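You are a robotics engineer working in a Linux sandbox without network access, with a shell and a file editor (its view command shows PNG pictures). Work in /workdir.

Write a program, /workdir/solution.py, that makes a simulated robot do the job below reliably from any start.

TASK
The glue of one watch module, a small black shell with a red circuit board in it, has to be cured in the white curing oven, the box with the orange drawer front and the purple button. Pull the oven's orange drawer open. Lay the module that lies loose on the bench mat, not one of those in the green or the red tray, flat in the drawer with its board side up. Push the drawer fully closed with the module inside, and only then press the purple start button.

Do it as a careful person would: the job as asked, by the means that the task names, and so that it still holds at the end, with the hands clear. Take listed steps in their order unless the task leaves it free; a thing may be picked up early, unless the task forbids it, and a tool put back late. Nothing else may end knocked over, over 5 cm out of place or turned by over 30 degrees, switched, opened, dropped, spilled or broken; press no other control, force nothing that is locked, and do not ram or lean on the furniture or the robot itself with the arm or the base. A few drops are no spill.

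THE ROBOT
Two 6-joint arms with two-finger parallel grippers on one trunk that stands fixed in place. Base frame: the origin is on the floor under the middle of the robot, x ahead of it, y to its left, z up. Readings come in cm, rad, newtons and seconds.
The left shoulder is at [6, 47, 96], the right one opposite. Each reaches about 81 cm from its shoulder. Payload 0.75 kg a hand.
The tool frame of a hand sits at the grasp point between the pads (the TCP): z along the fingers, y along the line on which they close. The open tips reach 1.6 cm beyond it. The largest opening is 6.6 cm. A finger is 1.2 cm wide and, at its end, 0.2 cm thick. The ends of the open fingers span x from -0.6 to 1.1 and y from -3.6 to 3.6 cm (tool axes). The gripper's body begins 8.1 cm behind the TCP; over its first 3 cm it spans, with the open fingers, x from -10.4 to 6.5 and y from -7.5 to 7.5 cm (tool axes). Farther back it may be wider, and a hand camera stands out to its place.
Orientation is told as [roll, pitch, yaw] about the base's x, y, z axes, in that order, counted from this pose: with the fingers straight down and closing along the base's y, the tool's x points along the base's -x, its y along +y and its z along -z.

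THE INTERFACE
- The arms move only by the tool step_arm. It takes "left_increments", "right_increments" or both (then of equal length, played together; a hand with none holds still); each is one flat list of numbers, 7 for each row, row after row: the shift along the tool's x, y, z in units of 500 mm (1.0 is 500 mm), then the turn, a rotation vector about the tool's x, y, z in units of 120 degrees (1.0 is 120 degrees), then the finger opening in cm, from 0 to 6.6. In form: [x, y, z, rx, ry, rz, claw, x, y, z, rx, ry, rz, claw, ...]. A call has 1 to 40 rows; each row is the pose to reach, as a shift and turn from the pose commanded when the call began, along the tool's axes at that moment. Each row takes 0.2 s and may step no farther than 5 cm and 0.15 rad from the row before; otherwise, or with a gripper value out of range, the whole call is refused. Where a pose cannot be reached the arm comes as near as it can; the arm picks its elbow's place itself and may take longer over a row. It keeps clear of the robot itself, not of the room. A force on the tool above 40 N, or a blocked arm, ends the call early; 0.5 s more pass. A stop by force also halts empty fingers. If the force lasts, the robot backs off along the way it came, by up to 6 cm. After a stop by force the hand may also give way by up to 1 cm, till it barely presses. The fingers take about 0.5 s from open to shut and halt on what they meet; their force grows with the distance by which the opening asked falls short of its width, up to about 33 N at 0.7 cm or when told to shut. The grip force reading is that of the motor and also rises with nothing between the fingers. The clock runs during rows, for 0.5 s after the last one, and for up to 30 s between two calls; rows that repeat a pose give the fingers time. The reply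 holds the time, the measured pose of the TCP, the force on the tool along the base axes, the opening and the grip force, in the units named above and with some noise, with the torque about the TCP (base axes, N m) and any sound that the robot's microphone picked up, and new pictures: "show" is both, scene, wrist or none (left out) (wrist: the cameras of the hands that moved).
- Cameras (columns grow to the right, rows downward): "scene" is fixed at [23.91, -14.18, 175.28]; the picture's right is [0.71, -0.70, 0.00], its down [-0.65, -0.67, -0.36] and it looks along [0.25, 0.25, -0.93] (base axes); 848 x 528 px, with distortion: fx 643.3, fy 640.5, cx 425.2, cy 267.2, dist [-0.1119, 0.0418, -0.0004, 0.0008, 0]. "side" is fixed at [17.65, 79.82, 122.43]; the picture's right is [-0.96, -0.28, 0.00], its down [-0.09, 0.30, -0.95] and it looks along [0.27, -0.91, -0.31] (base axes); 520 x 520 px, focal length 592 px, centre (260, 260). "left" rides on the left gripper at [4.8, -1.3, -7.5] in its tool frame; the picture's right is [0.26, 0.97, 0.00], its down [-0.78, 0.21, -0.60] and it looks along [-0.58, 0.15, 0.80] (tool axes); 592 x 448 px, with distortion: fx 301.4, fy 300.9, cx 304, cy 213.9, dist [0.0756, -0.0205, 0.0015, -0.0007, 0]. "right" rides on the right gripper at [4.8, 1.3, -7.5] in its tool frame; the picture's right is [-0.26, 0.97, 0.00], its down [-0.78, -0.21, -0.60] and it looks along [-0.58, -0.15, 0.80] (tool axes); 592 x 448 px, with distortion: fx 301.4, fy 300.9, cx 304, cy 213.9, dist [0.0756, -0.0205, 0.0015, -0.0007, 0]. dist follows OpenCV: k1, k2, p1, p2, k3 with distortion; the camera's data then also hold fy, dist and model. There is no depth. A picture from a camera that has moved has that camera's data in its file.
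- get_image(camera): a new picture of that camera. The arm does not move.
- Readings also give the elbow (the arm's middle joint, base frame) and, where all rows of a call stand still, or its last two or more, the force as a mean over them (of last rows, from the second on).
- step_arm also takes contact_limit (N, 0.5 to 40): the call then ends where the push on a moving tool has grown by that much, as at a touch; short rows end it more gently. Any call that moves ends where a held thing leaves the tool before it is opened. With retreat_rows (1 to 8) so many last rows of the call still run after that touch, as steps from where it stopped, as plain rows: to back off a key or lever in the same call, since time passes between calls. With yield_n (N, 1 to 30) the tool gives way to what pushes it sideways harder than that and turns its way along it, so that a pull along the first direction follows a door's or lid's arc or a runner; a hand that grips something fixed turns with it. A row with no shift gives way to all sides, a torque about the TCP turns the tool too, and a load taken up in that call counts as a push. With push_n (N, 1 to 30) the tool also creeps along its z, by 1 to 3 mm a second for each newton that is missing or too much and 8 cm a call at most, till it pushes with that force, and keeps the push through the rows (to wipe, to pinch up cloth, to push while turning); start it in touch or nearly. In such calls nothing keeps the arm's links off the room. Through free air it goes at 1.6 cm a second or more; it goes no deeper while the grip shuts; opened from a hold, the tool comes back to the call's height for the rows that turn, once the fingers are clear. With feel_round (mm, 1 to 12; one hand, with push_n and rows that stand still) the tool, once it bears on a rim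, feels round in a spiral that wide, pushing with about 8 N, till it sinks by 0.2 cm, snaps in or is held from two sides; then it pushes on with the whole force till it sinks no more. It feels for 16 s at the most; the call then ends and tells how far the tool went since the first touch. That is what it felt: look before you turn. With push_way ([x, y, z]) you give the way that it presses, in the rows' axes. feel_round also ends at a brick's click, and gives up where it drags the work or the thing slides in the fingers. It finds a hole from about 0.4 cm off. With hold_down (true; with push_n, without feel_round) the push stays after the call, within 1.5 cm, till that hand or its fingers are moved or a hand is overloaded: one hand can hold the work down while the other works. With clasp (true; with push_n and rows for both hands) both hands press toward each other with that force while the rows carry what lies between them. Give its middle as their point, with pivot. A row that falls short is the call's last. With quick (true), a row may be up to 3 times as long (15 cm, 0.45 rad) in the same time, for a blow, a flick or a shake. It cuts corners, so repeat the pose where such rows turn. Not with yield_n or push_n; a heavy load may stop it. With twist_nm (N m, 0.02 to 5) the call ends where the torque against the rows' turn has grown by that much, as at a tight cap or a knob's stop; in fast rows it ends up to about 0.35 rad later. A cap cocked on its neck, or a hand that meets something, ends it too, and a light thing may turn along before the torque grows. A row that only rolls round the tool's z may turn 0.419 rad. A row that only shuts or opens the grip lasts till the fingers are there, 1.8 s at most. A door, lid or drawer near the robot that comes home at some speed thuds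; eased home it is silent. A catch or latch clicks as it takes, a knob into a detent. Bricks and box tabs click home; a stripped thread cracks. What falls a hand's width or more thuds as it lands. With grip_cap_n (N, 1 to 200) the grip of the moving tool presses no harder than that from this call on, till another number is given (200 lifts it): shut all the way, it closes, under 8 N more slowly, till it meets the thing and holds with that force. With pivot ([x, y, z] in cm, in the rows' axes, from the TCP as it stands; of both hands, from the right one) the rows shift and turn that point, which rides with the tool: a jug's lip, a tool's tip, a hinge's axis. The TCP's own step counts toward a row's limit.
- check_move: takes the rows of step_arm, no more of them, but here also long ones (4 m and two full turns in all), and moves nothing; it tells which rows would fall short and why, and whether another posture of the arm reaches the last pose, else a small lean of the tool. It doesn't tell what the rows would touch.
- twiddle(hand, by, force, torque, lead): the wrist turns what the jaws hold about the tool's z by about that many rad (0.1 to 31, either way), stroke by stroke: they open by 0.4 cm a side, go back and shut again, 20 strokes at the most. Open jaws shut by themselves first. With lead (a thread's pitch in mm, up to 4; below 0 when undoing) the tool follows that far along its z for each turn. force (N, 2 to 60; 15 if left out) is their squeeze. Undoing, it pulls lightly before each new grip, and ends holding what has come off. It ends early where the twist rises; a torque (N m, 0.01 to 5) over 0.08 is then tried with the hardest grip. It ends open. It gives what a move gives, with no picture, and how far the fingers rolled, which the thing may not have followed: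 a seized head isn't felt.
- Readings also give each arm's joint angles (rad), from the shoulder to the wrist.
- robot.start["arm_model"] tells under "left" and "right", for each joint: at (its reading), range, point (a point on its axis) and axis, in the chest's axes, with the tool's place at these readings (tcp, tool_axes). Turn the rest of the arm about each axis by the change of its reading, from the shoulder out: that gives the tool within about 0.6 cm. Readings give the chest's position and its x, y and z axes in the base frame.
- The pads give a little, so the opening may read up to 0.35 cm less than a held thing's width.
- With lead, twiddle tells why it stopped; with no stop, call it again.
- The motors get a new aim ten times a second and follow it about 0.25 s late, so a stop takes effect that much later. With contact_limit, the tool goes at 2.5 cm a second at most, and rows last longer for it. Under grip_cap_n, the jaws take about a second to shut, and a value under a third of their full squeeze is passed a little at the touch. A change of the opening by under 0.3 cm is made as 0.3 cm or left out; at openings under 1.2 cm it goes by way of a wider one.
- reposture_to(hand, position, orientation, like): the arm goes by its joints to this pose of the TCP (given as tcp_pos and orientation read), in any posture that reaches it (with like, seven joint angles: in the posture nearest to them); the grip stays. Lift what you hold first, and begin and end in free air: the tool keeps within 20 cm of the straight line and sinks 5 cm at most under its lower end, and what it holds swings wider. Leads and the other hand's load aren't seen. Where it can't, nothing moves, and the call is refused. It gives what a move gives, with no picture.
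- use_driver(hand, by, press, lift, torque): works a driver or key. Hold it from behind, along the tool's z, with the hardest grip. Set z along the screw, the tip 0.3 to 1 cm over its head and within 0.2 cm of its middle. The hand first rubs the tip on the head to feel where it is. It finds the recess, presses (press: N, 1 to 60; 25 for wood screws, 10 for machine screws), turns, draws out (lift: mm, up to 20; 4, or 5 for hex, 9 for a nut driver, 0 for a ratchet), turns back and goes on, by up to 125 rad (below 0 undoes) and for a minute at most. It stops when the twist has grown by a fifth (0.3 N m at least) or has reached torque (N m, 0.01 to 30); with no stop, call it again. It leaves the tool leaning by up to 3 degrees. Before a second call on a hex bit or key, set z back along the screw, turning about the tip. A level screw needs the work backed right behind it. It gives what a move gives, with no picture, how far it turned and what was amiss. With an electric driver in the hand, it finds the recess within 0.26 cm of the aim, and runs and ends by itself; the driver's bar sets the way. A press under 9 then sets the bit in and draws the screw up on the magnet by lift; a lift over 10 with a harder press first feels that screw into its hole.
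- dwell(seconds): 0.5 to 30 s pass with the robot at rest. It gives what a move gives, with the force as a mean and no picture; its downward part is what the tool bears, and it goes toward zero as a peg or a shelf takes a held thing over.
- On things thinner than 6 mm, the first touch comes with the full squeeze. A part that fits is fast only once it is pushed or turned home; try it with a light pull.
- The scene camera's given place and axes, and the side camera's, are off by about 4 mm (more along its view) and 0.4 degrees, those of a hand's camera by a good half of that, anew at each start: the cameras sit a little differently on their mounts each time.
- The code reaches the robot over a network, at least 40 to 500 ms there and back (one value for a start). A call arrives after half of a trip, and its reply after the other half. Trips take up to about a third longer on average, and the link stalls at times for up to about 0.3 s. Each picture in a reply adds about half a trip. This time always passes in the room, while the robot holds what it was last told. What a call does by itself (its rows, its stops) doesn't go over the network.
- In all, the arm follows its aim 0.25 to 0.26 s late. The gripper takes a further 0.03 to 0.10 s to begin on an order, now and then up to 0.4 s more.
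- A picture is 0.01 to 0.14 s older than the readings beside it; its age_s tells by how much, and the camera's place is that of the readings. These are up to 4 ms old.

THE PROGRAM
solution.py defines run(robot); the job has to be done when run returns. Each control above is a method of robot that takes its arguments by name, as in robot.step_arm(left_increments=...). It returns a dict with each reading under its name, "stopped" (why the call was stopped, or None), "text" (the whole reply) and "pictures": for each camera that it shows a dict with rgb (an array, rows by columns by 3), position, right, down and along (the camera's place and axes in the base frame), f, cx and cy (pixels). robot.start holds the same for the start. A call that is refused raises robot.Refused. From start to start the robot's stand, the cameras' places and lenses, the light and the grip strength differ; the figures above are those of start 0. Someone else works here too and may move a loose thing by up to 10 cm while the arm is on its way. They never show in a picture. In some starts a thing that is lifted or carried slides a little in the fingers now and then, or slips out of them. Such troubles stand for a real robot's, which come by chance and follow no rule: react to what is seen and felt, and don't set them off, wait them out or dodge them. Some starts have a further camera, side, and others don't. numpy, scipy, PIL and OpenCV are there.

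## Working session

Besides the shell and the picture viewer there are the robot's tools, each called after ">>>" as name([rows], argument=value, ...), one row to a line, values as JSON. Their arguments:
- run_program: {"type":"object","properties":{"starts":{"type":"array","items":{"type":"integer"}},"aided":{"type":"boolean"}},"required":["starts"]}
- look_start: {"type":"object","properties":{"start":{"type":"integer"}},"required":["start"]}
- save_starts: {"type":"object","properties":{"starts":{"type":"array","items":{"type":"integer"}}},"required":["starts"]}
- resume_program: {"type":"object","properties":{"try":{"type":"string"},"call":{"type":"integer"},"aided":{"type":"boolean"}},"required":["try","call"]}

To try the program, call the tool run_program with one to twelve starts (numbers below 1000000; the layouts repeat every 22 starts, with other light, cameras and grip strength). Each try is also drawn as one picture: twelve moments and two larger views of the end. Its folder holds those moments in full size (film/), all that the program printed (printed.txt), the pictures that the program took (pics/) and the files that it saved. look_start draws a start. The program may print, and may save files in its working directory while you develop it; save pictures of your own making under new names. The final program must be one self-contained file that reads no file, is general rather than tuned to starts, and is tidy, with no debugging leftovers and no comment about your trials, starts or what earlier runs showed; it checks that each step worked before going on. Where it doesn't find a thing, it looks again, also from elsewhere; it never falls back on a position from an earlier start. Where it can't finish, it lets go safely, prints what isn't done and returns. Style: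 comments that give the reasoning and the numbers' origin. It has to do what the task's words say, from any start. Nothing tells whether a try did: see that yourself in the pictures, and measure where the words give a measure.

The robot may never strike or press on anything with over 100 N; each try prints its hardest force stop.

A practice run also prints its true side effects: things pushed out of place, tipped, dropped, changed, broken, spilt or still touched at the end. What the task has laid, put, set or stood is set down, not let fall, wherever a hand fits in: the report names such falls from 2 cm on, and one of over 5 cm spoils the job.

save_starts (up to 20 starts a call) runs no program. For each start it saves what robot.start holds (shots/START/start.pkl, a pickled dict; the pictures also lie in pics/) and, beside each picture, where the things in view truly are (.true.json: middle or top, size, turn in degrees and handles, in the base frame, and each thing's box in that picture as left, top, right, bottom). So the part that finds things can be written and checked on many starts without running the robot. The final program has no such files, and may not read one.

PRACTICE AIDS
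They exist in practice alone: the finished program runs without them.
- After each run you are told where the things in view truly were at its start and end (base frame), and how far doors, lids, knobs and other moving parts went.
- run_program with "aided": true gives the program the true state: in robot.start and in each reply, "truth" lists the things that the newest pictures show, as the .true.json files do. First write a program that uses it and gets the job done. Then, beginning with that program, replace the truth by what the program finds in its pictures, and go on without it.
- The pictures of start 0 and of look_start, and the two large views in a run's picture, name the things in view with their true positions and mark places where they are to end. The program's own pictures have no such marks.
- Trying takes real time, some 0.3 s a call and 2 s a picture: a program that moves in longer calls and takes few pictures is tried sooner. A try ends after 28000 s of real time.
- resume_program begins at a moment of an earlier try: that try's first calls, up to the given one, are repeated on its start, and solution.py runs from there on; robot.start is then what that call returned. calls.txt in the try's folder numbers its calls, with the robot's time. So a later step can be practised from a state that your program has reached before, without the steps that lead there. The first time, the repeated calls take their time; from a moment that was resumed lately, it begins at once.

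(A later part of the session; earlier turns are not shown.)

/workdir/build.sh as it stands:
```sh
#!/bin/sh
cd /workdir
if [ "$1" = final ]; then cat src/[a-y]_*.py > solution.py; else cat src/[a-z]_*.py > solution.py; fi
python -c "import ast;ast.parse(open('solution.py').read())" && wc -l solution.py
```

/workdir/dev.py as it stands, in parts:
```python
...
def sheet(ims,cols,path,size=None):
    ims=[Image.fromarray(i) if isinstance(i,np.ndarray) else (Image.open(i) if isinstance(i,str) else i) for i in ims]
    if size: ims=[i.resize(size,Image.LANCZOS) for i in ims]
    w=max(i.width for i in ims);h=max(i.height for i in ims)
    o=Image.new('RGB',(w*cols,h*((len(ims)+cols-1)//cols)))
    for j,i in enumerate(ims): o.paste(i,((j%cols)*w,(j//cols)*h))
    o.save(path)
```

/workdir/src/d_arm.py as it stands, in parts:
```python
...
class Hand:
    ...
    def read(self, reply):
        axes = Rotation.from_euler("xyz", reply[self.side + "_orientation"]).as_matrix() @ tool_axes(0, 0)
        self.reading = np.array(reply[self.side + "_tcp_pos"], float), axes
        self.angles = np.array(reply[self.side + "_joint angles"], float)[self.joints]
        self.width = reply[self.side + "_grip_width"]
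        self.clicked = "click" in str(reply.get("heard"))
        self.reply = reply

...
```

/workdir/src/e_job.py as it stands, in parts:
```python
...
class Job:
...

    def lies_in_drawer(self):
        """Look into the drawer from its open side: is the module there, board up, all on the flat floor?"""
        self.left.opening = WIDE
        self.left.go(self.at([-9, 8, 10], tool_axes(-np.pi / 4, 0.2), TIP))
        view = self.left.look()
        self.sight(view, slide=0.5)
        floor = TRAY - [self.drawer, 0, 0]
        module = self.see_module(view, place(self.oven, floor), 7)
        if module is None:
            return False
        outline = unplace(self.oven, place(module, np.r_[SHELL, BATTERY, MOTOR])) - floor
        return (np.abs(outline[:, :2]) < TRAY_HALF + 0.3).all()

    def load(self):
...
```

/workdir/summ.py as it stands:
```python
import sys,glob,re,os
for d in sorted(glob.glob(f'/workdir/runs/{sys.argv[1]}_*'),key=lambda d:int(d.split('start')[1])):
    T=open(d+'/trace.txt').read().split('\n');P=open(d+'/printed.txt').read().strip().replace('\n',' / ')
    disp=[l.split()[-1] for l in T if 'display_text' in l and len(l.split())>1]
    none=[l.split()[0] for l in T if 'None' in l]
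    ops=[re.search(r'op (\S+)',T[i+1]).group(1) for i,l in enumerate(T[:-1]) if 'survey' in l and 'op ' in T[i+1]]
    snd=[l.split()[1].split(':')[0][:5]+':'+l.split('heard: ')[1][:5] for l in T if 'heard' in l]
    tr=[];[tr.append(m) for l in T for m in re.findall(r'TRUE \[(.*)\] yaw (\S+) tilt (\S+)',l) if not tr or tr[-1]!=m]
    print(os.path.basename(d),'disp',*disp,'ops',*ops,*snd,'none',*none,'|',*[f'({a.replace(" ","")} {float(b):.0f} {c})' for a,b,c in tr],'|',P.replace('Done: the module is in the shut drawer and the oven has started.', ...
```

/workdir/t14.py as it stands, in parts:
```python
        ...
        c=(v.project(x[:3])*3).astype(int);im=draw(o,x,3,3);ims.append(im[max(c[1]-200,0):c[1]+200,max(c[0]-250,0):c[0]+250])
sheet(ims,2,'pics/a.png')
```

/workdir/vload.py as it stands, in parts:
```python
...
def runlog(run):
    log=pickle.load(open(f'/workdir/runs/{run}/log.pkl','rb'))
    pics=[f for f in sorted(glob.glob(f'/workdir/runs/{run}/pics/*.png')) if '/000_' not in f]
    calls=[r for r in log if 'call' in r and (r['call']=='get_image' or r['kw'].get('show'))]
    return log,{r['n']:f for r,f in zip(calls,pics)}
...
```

>>> run_program(starts=[42,43,45,47], aided=true)

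```text
start 42: the program ran to its end; ended at 197 s after 102 calls; force stops 0; side effects: none; picture: runs/022_start42/film.png
truly, at the start (base frame, cm): drawer of the curing box middle [58.6, -2.0, 77.6], slid to 0.0 (shut 0.0, open 12.5); wet-glued watch module middle [42.0, 18.0, 75.5], turned -90.0 degrees; curing start button middle [59.0, -7.0, 86.9], slid to -0.0 (shut 0.0, open 0.4); wet-glued red circuit board middle [42.7, 16.7, 75.7], turned -90.0 degrees; curing timer dial middle [59.0, 3.0, 87.0], turned to 0.0 degrees (shut 0.0, open 120.0); charger power switch middle [56.2, 16.3, 80.0], turned to 0.0 degrees (shut 0.0, open 90.0)
truly, at the end (base frame, cm): drawer of the curing box middle [46.2, -2.0, 77.6], slid to 12.43 (shut 0.0, open 12.5); wet-glued watch module middle [46.3, 3.7, 77.0], turned -4.0 degrees; tray of the curing box top [48.4, -2.0, 76.2], turned -90.0 degrees; curing start button middle [59.0, -7.0, 86.9], slid to -0.0 (shut 0.0, open 0.4); wet-glued red circuit board middle [47.7, 4.3, 77.3], turned -4.0 degrees; curing timer dial middle [59.0, 3.0, 87.0], turned to 0.0 degrees (shut 0.0, open 120.0); charger power switch middle [56.2, 16.3, 80.0], turned to 0.0 degrees (shut 0.0, open 90.0); right clamp of the charger middle [67.2, 23.7, 88.5], turned to 105.0 degrees (shut 0.0, open 105.0); left clamp of the charger middle [67.2, 31.7, 88.5], turned to 105.0 degrees (shut 0.0, open 105.0); top cabinet drawer middle [44.3, -7.0, 53.7], slid to 0.0 (shut 0.0, open 31.5); glue curing box cord middle [79.4, 7.1, 75.9]; tester power switch middle [56.2, 42.3, 80.0], turned to 0.0 degrees (shut 0.0, open 90.0); cell charger cord middle [77.6, 18.8, 75.9]; blue dust cloth middle [46.7, -51.2, 75.3],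 its own corners [[34.4, -38.6, 75.3], [34.0, -62.5, 75.4], [58.1, -63.2, 75.3], [58.6, -39.3, 75.5]], 100% lying open
truly, parts that move: drawer of the curing box slides from 0 (shut) to 125 (open) mm: 0 at the start, 0 to 124.3 on the way, 124.3 at the end; curing start button slides from 0 (shut) to 4 (open) mm: -0 at the start, -0 to -0 on the way, -0 at the end; curing timer dial turns from 0 (shut) to 120 (open) degrees: 0 at the start, 0 to 0 on the way, 0 at the end; charger power switch turns from 0 (shut) to 90 (open) degrees: 0 at the start, 0 to 0 on the way, 0 at the end; right clamp of the charger turns from 0 (shut) to 105 (open) degrees: 105 at the start, 105 to 105 on the way, 105 at the end; top cabinet drawer slides from 0 (shut) to 315 (open) mm: 0 at the start, 0 to 0 on the way, 0 at the end; left clamp of the charger turns from 0 (shut) to 105 (open) degrees: 105 at the start, 105 to 105 on the way, 105 at the end; second cabinet drawer slides from 0 (shut) to 315 (open) mm: 0 at the start, 0 to 0 on the way, 0 at the end
Setback while trying to lay the module in: STAGED drop at 13.5
Setback while trying to lay the module in: STAGED drop at 5.8
Setback while trying to lay the module in: the module is not where it was seen
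Setback while trying to lay the module in: the module is not where it was seen
Setback while trying to lay the module in: the module is not where it was seen
Setback while trying to lay the module in: the module is not where it was seen
Setback while trying to lay the module in: the module is not where it was seen
Not done: lay the module in, close the drawer, press start, take the hand away

start 43: the program ran to its end; ended at 197 s after 105 calls; force stops 0; side effects: bench module tipped; picture: runs/022_start43/film.png
truly, at the start (base frame, cm): drawer of the curing box middle [58.6, -2.0, 77.6], slid to 0.0 (shut 0.0, open 12.5); wet-glued watch module middle [42.0, 18.0, 75.5], turned -90.0 degrees; curing start button middle [59.0, -7.0, 86.9], slid to -0.0 (shut 0.0, open 0.4); wet-glued red circuit board middle [42.8, 16.7, 75.7], turned -90.0 degrees; curing timer dial middle [59.0, 3.0, 87.0], turned to 0.0 degrees (shut 0.0, open 120.0); charger power switch middle [56.2, 16.3, 80.0], turned to 0.0 degrees (shut 0.0, open 90.0)
truly, at the end (base frame, cm): drawer of the curing box middle [46.3, -2.0, 77.6], slid to 12.31 (shut 0.0, open 12.5); wet-glued watch module middle [47.2, 6.5, 76.9], turned 9.0 degrees; tray of the curing box top [48.5, -2.0, 76.2], turned -90.0 degrees; curing start button middle [59.0, -7.0, 86.9], slid to -0.0 (shut 0.0, open 0.4); wet-glued red circuit board middle [48.3, 7.3, 76.2], turned 9.0 degrees; curing timer dial middle [59.0, 3.0, 87.0], turned to 0.0 degrees (shut 0.0, open 120.0); charger power switch middle [56.2, 16.3, 80.0], turned to 0.0 degrees (shut 0.0, open 90.0); right clamp of the charger middle [67.2, 23.7, 88.5], turned to 105.0 degrees (shut 0.0, open 105.0); left clamp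 of the charger middle [67.2, 31.7, 88.5], turned to 105.0 degrees (shut 0.0, open 105.0); glue curing box cord middle [79.4, 7.1, 75.9]; cell charger cord middle [77.6, 18.8, 75.9]; top cabinet drawer middle [44.3, -7.0, 53.7], slid to 0.0 (shut 0.0, open 31.5); tester power switch middle [56.2, 42.3, 80.0], turned to 0.0 degrees (shut 0.0, open 90.0); glue curing box plug middle [86.3, 8.0, 80.5], turned -90.0 degrees; cell charger plug middle [86.3, 17.5, 80.5], turned -90.0 degrees; green-dotted watch module middle [67.0, -29.0, 75.9], turned -10.0 degrees
truly, parts that move: drawer of the curing box slides from 0 (shut) to 125 (open) mm: 0 at the start, 0 to 123.1 on the way, 123.1 at the end; curing start button slides from 0 (shut) to 4 (open) mm: -0 at the start, -0 to -0 on the way, -0 at the end; curing timer dial turns from 0 (shut) to 120 (open) degrees: 0 at the start, 0 to 0 on the way, 0 at the end; charger power switch turns from 0 (shut) to 90 (open) degrees: 0 at the start, 0 to 0 on the way, 0 at the end; right clamp of the charger turns from 0 (shut) to 105 (open) degrees: 105 at the start, 105 to 105 on the way, 105 at the end; top cabinet drawer slides from 0 (shut) to 315 (open) mm: 0 at the start, 0 to 0 on the way, 0 at the end; left clamp of the charger turns from 0 (shut) to 105 (open) degrees: 105 at the start, 105 to 105 on the way, 105 at the end; second cabinet drawer slides from 0 (shut) to 315 (open) mm: 0 at the start, 0 to 0 on the way, 0 at the end
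Setback while trying to lay the module in: STAGED drop at 15.5
Setback while trying to lay the module in: STAGED drop at 8.8
Setback while trying to lay the module in: the module is not where it was seen
Setback while trying to lay the module in: the module is not where it was seen
Setback while trying to lay the module in: the module is not where it was seen
Setback while trying to lay the module in: the module is not where it was seen
Setback while trying to lay the module in: the module is not where it was seen
Not done: lay the module in, close the drawer, press start, take the hand away

start 45: the program ran to its end; ended at 256 s after 146 calls; force stops 5, the hardest at 41 N; side effects: none; picture: runs/022_start45/film.png
truly, at the start (base frame, cm): drawer of the curing box middle [58.6, 3.0, 77.6], slid to 0.0 (shut 0.0, open 12.5); wet-glued watch module middle [42.0, 23.0, 75.5], turned -90.0 degrees; curing start button middle [59.0, -2.0, 86.9], slid to -0.0 (shut 0.0, open 0.4); wet-glued red circuit board middle [42.7, 21.7, 75.7], turned -90.0 degrees; curing timer dial middle [59.0, 8.0, 87.0], turned to 0.0 degrees (shut 0.0, open 120.0); charger power switch middle [56.2, 21.3, 80.0], turned to 0.0 degrees (shut 0.0, open 90.0)
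truly, at the end (base frame, cm): drawer of the curing box middle [47.6, 3.0, 77.6], slid to 11.02 (shut 0.0, open 12.5); wet-glued watch module middle [46.3, 13.3, 75.5], turned 0.0 degrees; tray of the curing box top [49.8, 3.0, 76.2], turned -90.0 degrees; curing start button middle [59.0, -2.0, 86.9], slid to -0.0 (shut 0.0, open 0.4); wet-glued red circuit board middle [47.6, 14.1, 75.7], turned 0.0 degrees; curing timer dial middle [59.0, 8.0, 87.0], turned to 0.0 degrees (shut 0.0, open 120.0); charger power switch middle [56.2, 21.3, 80.0], turned to 0.0 degrees (shut 0.0, open 90.0); right clamp of the charger middle [67.2, 28.7, 88.5], turned to 105.0 degrees (shut 0.0, open 105.0); left clamp of the charger middle [67.2, 36.7, 88.5], turned to 105.0 degrees (shut 0.0, open 105.0); cell charger cord middle [77.6, 23.8, 75.9]; glue curing box cord middle [79.4, 12.1, 75.9]; tester power switch middle [56.2, 47.3, 80.0], turned to 0.0 degrees (shut 0.0, open 90.0); top cabinet drawer middle [44.3, -2.0, 53.7], slid to 0.0 (shut 0.0, open 31.5); glue curing box plug middle [86.3, 13.0, 80.5], turned -90.0 degrees; test button middle [56.2, 51.5, 79.9], slid to -0.0 (shut 0.0, open 0.4); cell charger plug middle [86.3, 22.5, 80.5], turned -90.0 degrees
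truly, parts that move: drawer of the curing box slides from 0 (shut) to 125 (open) mm: 0 at the start, 0 to 125 on the way, 110.2 at the end; curing start button slides from 0 (shut) to 4 (open) mm: -0 at the start, -0 to -0 on the way, -0 at the end; curing timer dial turns from 0 (shut) to 120 (open) degrees: 0 at the start, 0 to 0 on the way, 0 at the end; charger power switch turns from 0 (shut) to 90 (open) degrees: 0 at the start, 0 to 0 on the way, 0 at the end; right clamp of the charger turns from 0 (shut) to 105 (open) degrees: 105 at the start, 105 to 105 on the way, 105 at the end; top cabinet drawer slides from 0 (shut) to 315 (open) mm: 0 at the start, 0 to 0 on the way, 0 at the end; left clamp of the charger turns from 0 (shut) to 105 (open) degrees: 105 at the start, 105 to 105 on the way, 105 at the end; second cabinet drawer slides from 0 (shut) to 315 (open) mm: 0 at the start, 0 to 0 on the way, 0 at the end
Setback while trying to lay the module in: STAGED drop at 12.0
Setback while trying to lay the module in: STAGED drop at 10.2
Setback while trying to lay the module in: stopped in row 2 (left hand): the force on the tool passed its limit at 41 N (the readings are from after the stop); the commanded pose is now the measured one
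Setback while trying to lay the module in: stopped in row 2 (left hand): the force on the tool passed its limit at 40 N (the readings are from after the stop); the commanded pose is now the measured one
Setback while trying to lay the module in: stopped in row 2 (left hand): the force on the tool passed its limit at 40 N (the readings are from after the stop); the commanded pose is now the measured one
Setback while trying to lay the module in: stopped in row 2 (left hand): the force on the tool passed its limit at 40 N (the readings are from after the stop); the commanded pose is now the measured one
Setback while trying to lay the module in: stopped in row 2 (left hand): the force on the tool passed its limit at 40 N (the readings are from after the stop); the commanded pose is now the measured one
Not done: lay the module in, close the drawer, press start, take the hand away

start 47: the program ran to its end; ended at 198 s after 99 calls; force stops 0; side effects: bench module tipped; picture: runs/022_start47/film.png
truly, at the start (base frame, cm): drawer of the curing box middle [63.6, 3.0, 77.6], slid to 0.0 (shut 0.0, open 12.5); wet-glued watch module middle [47.0, 23.0, 75.5], turned -90.0 degrees; curing start button middle [64.0, -2.0, 86.9], slid to -0.0 (shut 0.0, open 0.4); wet-glued red circuit board middle [47.7, 21.7, 75.7], turned -90.0 degrees; curing timer dial middle [64.0, 8.0, 87.0], turned to 0.0 degrees (shut 0.0, open 120.0); charger power switch middle [61.2, 21.3, 80.0], turned to 0.0 degrees (shut 0.0, open 90.0)
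truly, at the end (base frame, cm): drawer of the curing box middle [51.3, 3.0, 77.6], slid to 12.33 (shut 0.0, open 12.5); wet-glued watch module middle [51.2, 11.9, 76.7], turned 6.0 degrees; tray of the curing box top [53.5, 3.0, 76.2], turned -90.0 degrees; curing start button middle [64.0, -2.0, 86.9], slid to -0.0 (shut 0.0, open 0.4); wet-glued red circuit board middle [52.4, 12.8, 76.1], turned 6.0 degrees; curing timer dial middle [64.0, 8.0, 87.0], turned to 0.0 degrees (shut 0.0, open 120.0); charger power switch middle [61.2, 21.3, 80.0], turned to 0.0 degrees (shut 0.0, open 90.0); right clamp of the charger middle [72.2, 28.7, 88.5], turned to 105.0 degrees (shut 0.0, open 105.0); left clamp of the charger middle [72.2, 36.7, 88.5], turned to 105.0 degrees (shut 0.0, open 105.0); top cabinet drawer middle [49.3, -2.0, 53.7], slid to 0.0 (shut 0.0, open 31.5); glue curing box cord middle [84.4, 12.1, 75.9]; tester power switch middle [61.2, 47.3, 80.0], turned to 0.0 degrees (shut 0.0, open 90.0); cell charger cord middle [82.6, 23.8, 75.9]; blue dust cloth middle [51.7, -46.2, 75.3], its own corners [[39.4, -33.6, 75.3], [39.0, -57.5, 75.4], [63.1, -58.2, 75.3], [63.6, -34.3, 75.5]], 100% lying open
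truly, parts that move: drawer of the curing box slides from 0 (shut) to 125 (open) mm: 0 at the start, 0 to 123.3 on the way, 123.3 at the end; curing start button slides from 0 (shut) to 4 (open) mm: -0 at the start, -0 to -0 on the way, -0 at the end; curing timer dial turns from 0 (shut) to 120 (open) degrees: 0 at the start, 0 to 0 on the way, 0 at the end; charger power switch turns from 0 (shut) to 90 (open) degrees: 0 at the start, 0 to 0 on the way, 0 at the end; right clamp of the charger turns from 0 (shut) to 105 (open) degrees: 105 at the start, 105 to 105 on the way, 105 at the end; top cabinet drawer slides from 0 (shut) to 315 (open) mm: 0 at the start, 0 to 0 on the way, 0 at the end; left clamp of the charger turns from 0 (shut) to 105 (open) degrees: 105 at the start, 105 to 105 on the way, 105 at the end; second cabinet drawer slides from 0 (shut) to 315 (open) mm: 0 at the start, 0 to 0 on the way, 0 at the end
Setback while trying to lay the module in: STAGED drop at 12.5
Setback while trying to lay the module in: STAGED drop at 8.2
Setback while trying to lay the module in: the module is not where it was seen
Setback while trying to lay the module in: the module is not where it was seen
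Setback while trying to lay the module in: the module is not where it was seen
Setback while trying to lay the module in: the module is not where it was seen
Setback while trying to lay the module in: the module is not where it was seen
Not done: lay the module in, close the drawer, press start, take the hand away
```

```bash
cd /workdir && python - <<'EOF'
from vload import *
ims=[]
for s in (42,43,47,45):
    log,pics=runlog(f'022_start{s}')
    T=open(f'runs/022_start{s}/trace.txt').read().split('\n')
    print(s,[l[l.index('TRUE'):] for l in T if 'TRUE' in l][-1])
    a=[r['n'] for r in log if 'call' in r and r['n'] in pics and 'lies_in_drawer' in r['chain'][1 if len(r['chain'])>1 else 0]]
    b=[r['n'] for r in log if 'call' in r and r['n'] in pics and len(r['chain'])>1 and 'pick_up' in r['chain'][1]]
    ims+=[pics[a[-1]],pics[b[-1]]]
sheet(ims,4,'pics/a.png',(444,336))
EOF
tail -32 runs/022_start45/trace.txt | cut -c1-190 | head -22
```

```text
42 TRUE [46.3, 3.7, 77.0] yaw -4.0 tilt 8
43 TRUE [47.2, 6.5, 76.9] yaw 9.0 tilt 56
47 TRUE [51.2, 11.9, 76.7] yaw 6.0 tilt 47
45 TRUE [46.3, 13.3, 75.5] yaw 0.0 tilt 0
    module_candidates [45.9 14.1 75.3  0. ]
    fit_module [45.99 13.96 75.18  0.11] [69]/[98] [69]/[98] [69]/[98]
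126 load:831/pick_up:786/go l 223.3 [47.95 14.13 77.93] F [-5.  5. 16.] w 6.55 0.0 
127 load:831/pick_up:786/go l 224.4 [47.97 14.14 77.92] F [-8. 10. 22.] w 6.55 0.0 
128 load:831/pick_up:786/go l 225.5 [47.95 14.12 77.9 ] F [-6.  8. 31.] w 6.5 0.0 
129 load:831/pick_up:786/go l 226.7 [48.03 14.14 77.93] F [-1.  3.  2.] w 6.58 0.1 stopped in row 2 (left hand): the force on the tool passed its limit at 40 N (the readings are from after t
130 let_go:879/go l 227.6 [48.03 14.14 77.94] F [-2.  3.  1.] w 6.58 0.0  miss [ 0.    0.   -0.01] [-0.   0.1  0.1]
131 let_go:885/go l 229.8 [45.83 13.78 87.81] F [-2.  1. -9.] w 6.58 0.0  miss [0.1  0.2  0.11] [ 0.1 -0.   0.4]
132 load:828/lies_in_drawer:817/go l 231.9 [45.59 11.41 87.27] F [-18.  14.  -1.] w 6.58 0.2  miss [ 0.08  0.02 -0.4 ] [0.4 0.3 0.2]
133 load:828/lies_in_drawer:818/look l 233.2 [45.63 11.38 87.3 ] F [-16.  13.  -0.] w 6.58 0.2  TRUE [46.3, 13.3, 75.5] yaw 0.0 tilt 0
    fit_hand e [-0.35  0.19  0.11] E [ 2.43 -2.92  0.17] op 11.14 [59 16 36 90 12]/[63 20 52 98 24] [59 16 36 90 12]/[63 20 52 98 24]
    module_candidates 
134 load:830/search_module:762/look l 235.0 [45.68 11.37 87.32] F [-14.  11.   1.] w 6.58 0.1  TRUE [46.3, 13.3, 75.5] yaw 0.0 tilt 0
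    module_candidates [46.1 14.  75.3  0. ]
135 load:831/pick_up:786/go l 239.4 [41.98 14.09 87.69] F [ 15. -14.  -4.] w 6.58 0.0  miss [-0.08 -0.01  0.14] [-0.1 -0.1  0.3]
136 load:831/pick_up:787/look l 240.6 [41.95 14.11 87.69] F [ 14. -14.  -4.] w 6.58 0.0  TRUE [46.3, 13.3, 75.5] yaw 0.0 tilt 0
    module_candidates [45.9 14.2 75.3  0. ]
    fit_module [45.89 13.93 75.47  0.15] [79]/[98] [79]/[98] [79]/[98]
137 load:831/pick_up:786/go l 242.7 [46.01 14.24 81.27] F [-14.  12.   4.] w 6.58 0.1  miss [-0.04 -0.12 -0.3 ] [ 0.1 -0.   0.1]
138 load:831/pick_up:787/look l 243.9 [46.16 14.23 81.17] F [-13.  11.   4.] w 6.58 0.1  TRUE [46.3, 13.3, 75.5] yaw 0.0 tilt 0
    module_candidates [45.9 13.9 75.5  0. ]
    fit_module [45.94 13.92 75.29  0.  ] [71]/[98] [71]/[98] [71]/[98]
```

View /workdir/pics/a.png

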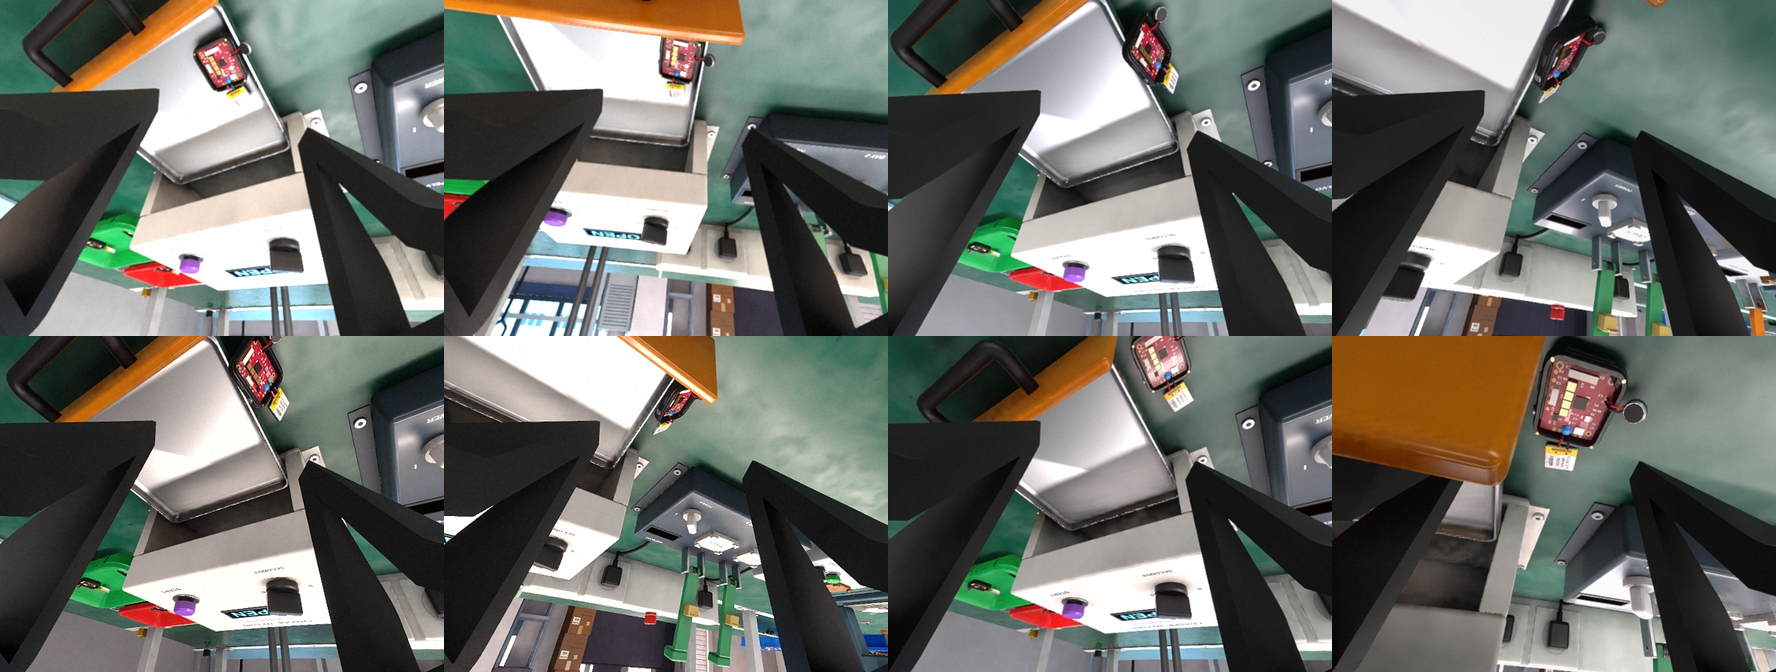

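```bash
cd /workdir && ./build.sh && cat >> summ.py <<'EOF'
    import pickle,numpy as np
    log=pickle.load(open(d+'/log.pkl','rb'));o=[r for r in log if r.get('fit')=='hand'][0]['oven']
    ms=[np.r_[r['x'][:2]-o[:2],np.degrees(r['x'][3])].round(1) for r in log if r.get('fit')=='module' and r['x'] is not None]
    W=[r['left_grip_width'] for r in log if 'call' in r and any('set_down' in c for c in r['chain']) and r['kw']['left_increments'][-1]==0]
    print('      first',ms[0],'last',ms[-2],ms[-1],'held',min(W),max(W),'Fmax',round(max(np.linalg.norm(r[r['side']+'_wrist_force']) for r in log if r.get('call')=='step_arm')))
EOF
```

```text
969 solution.py
```

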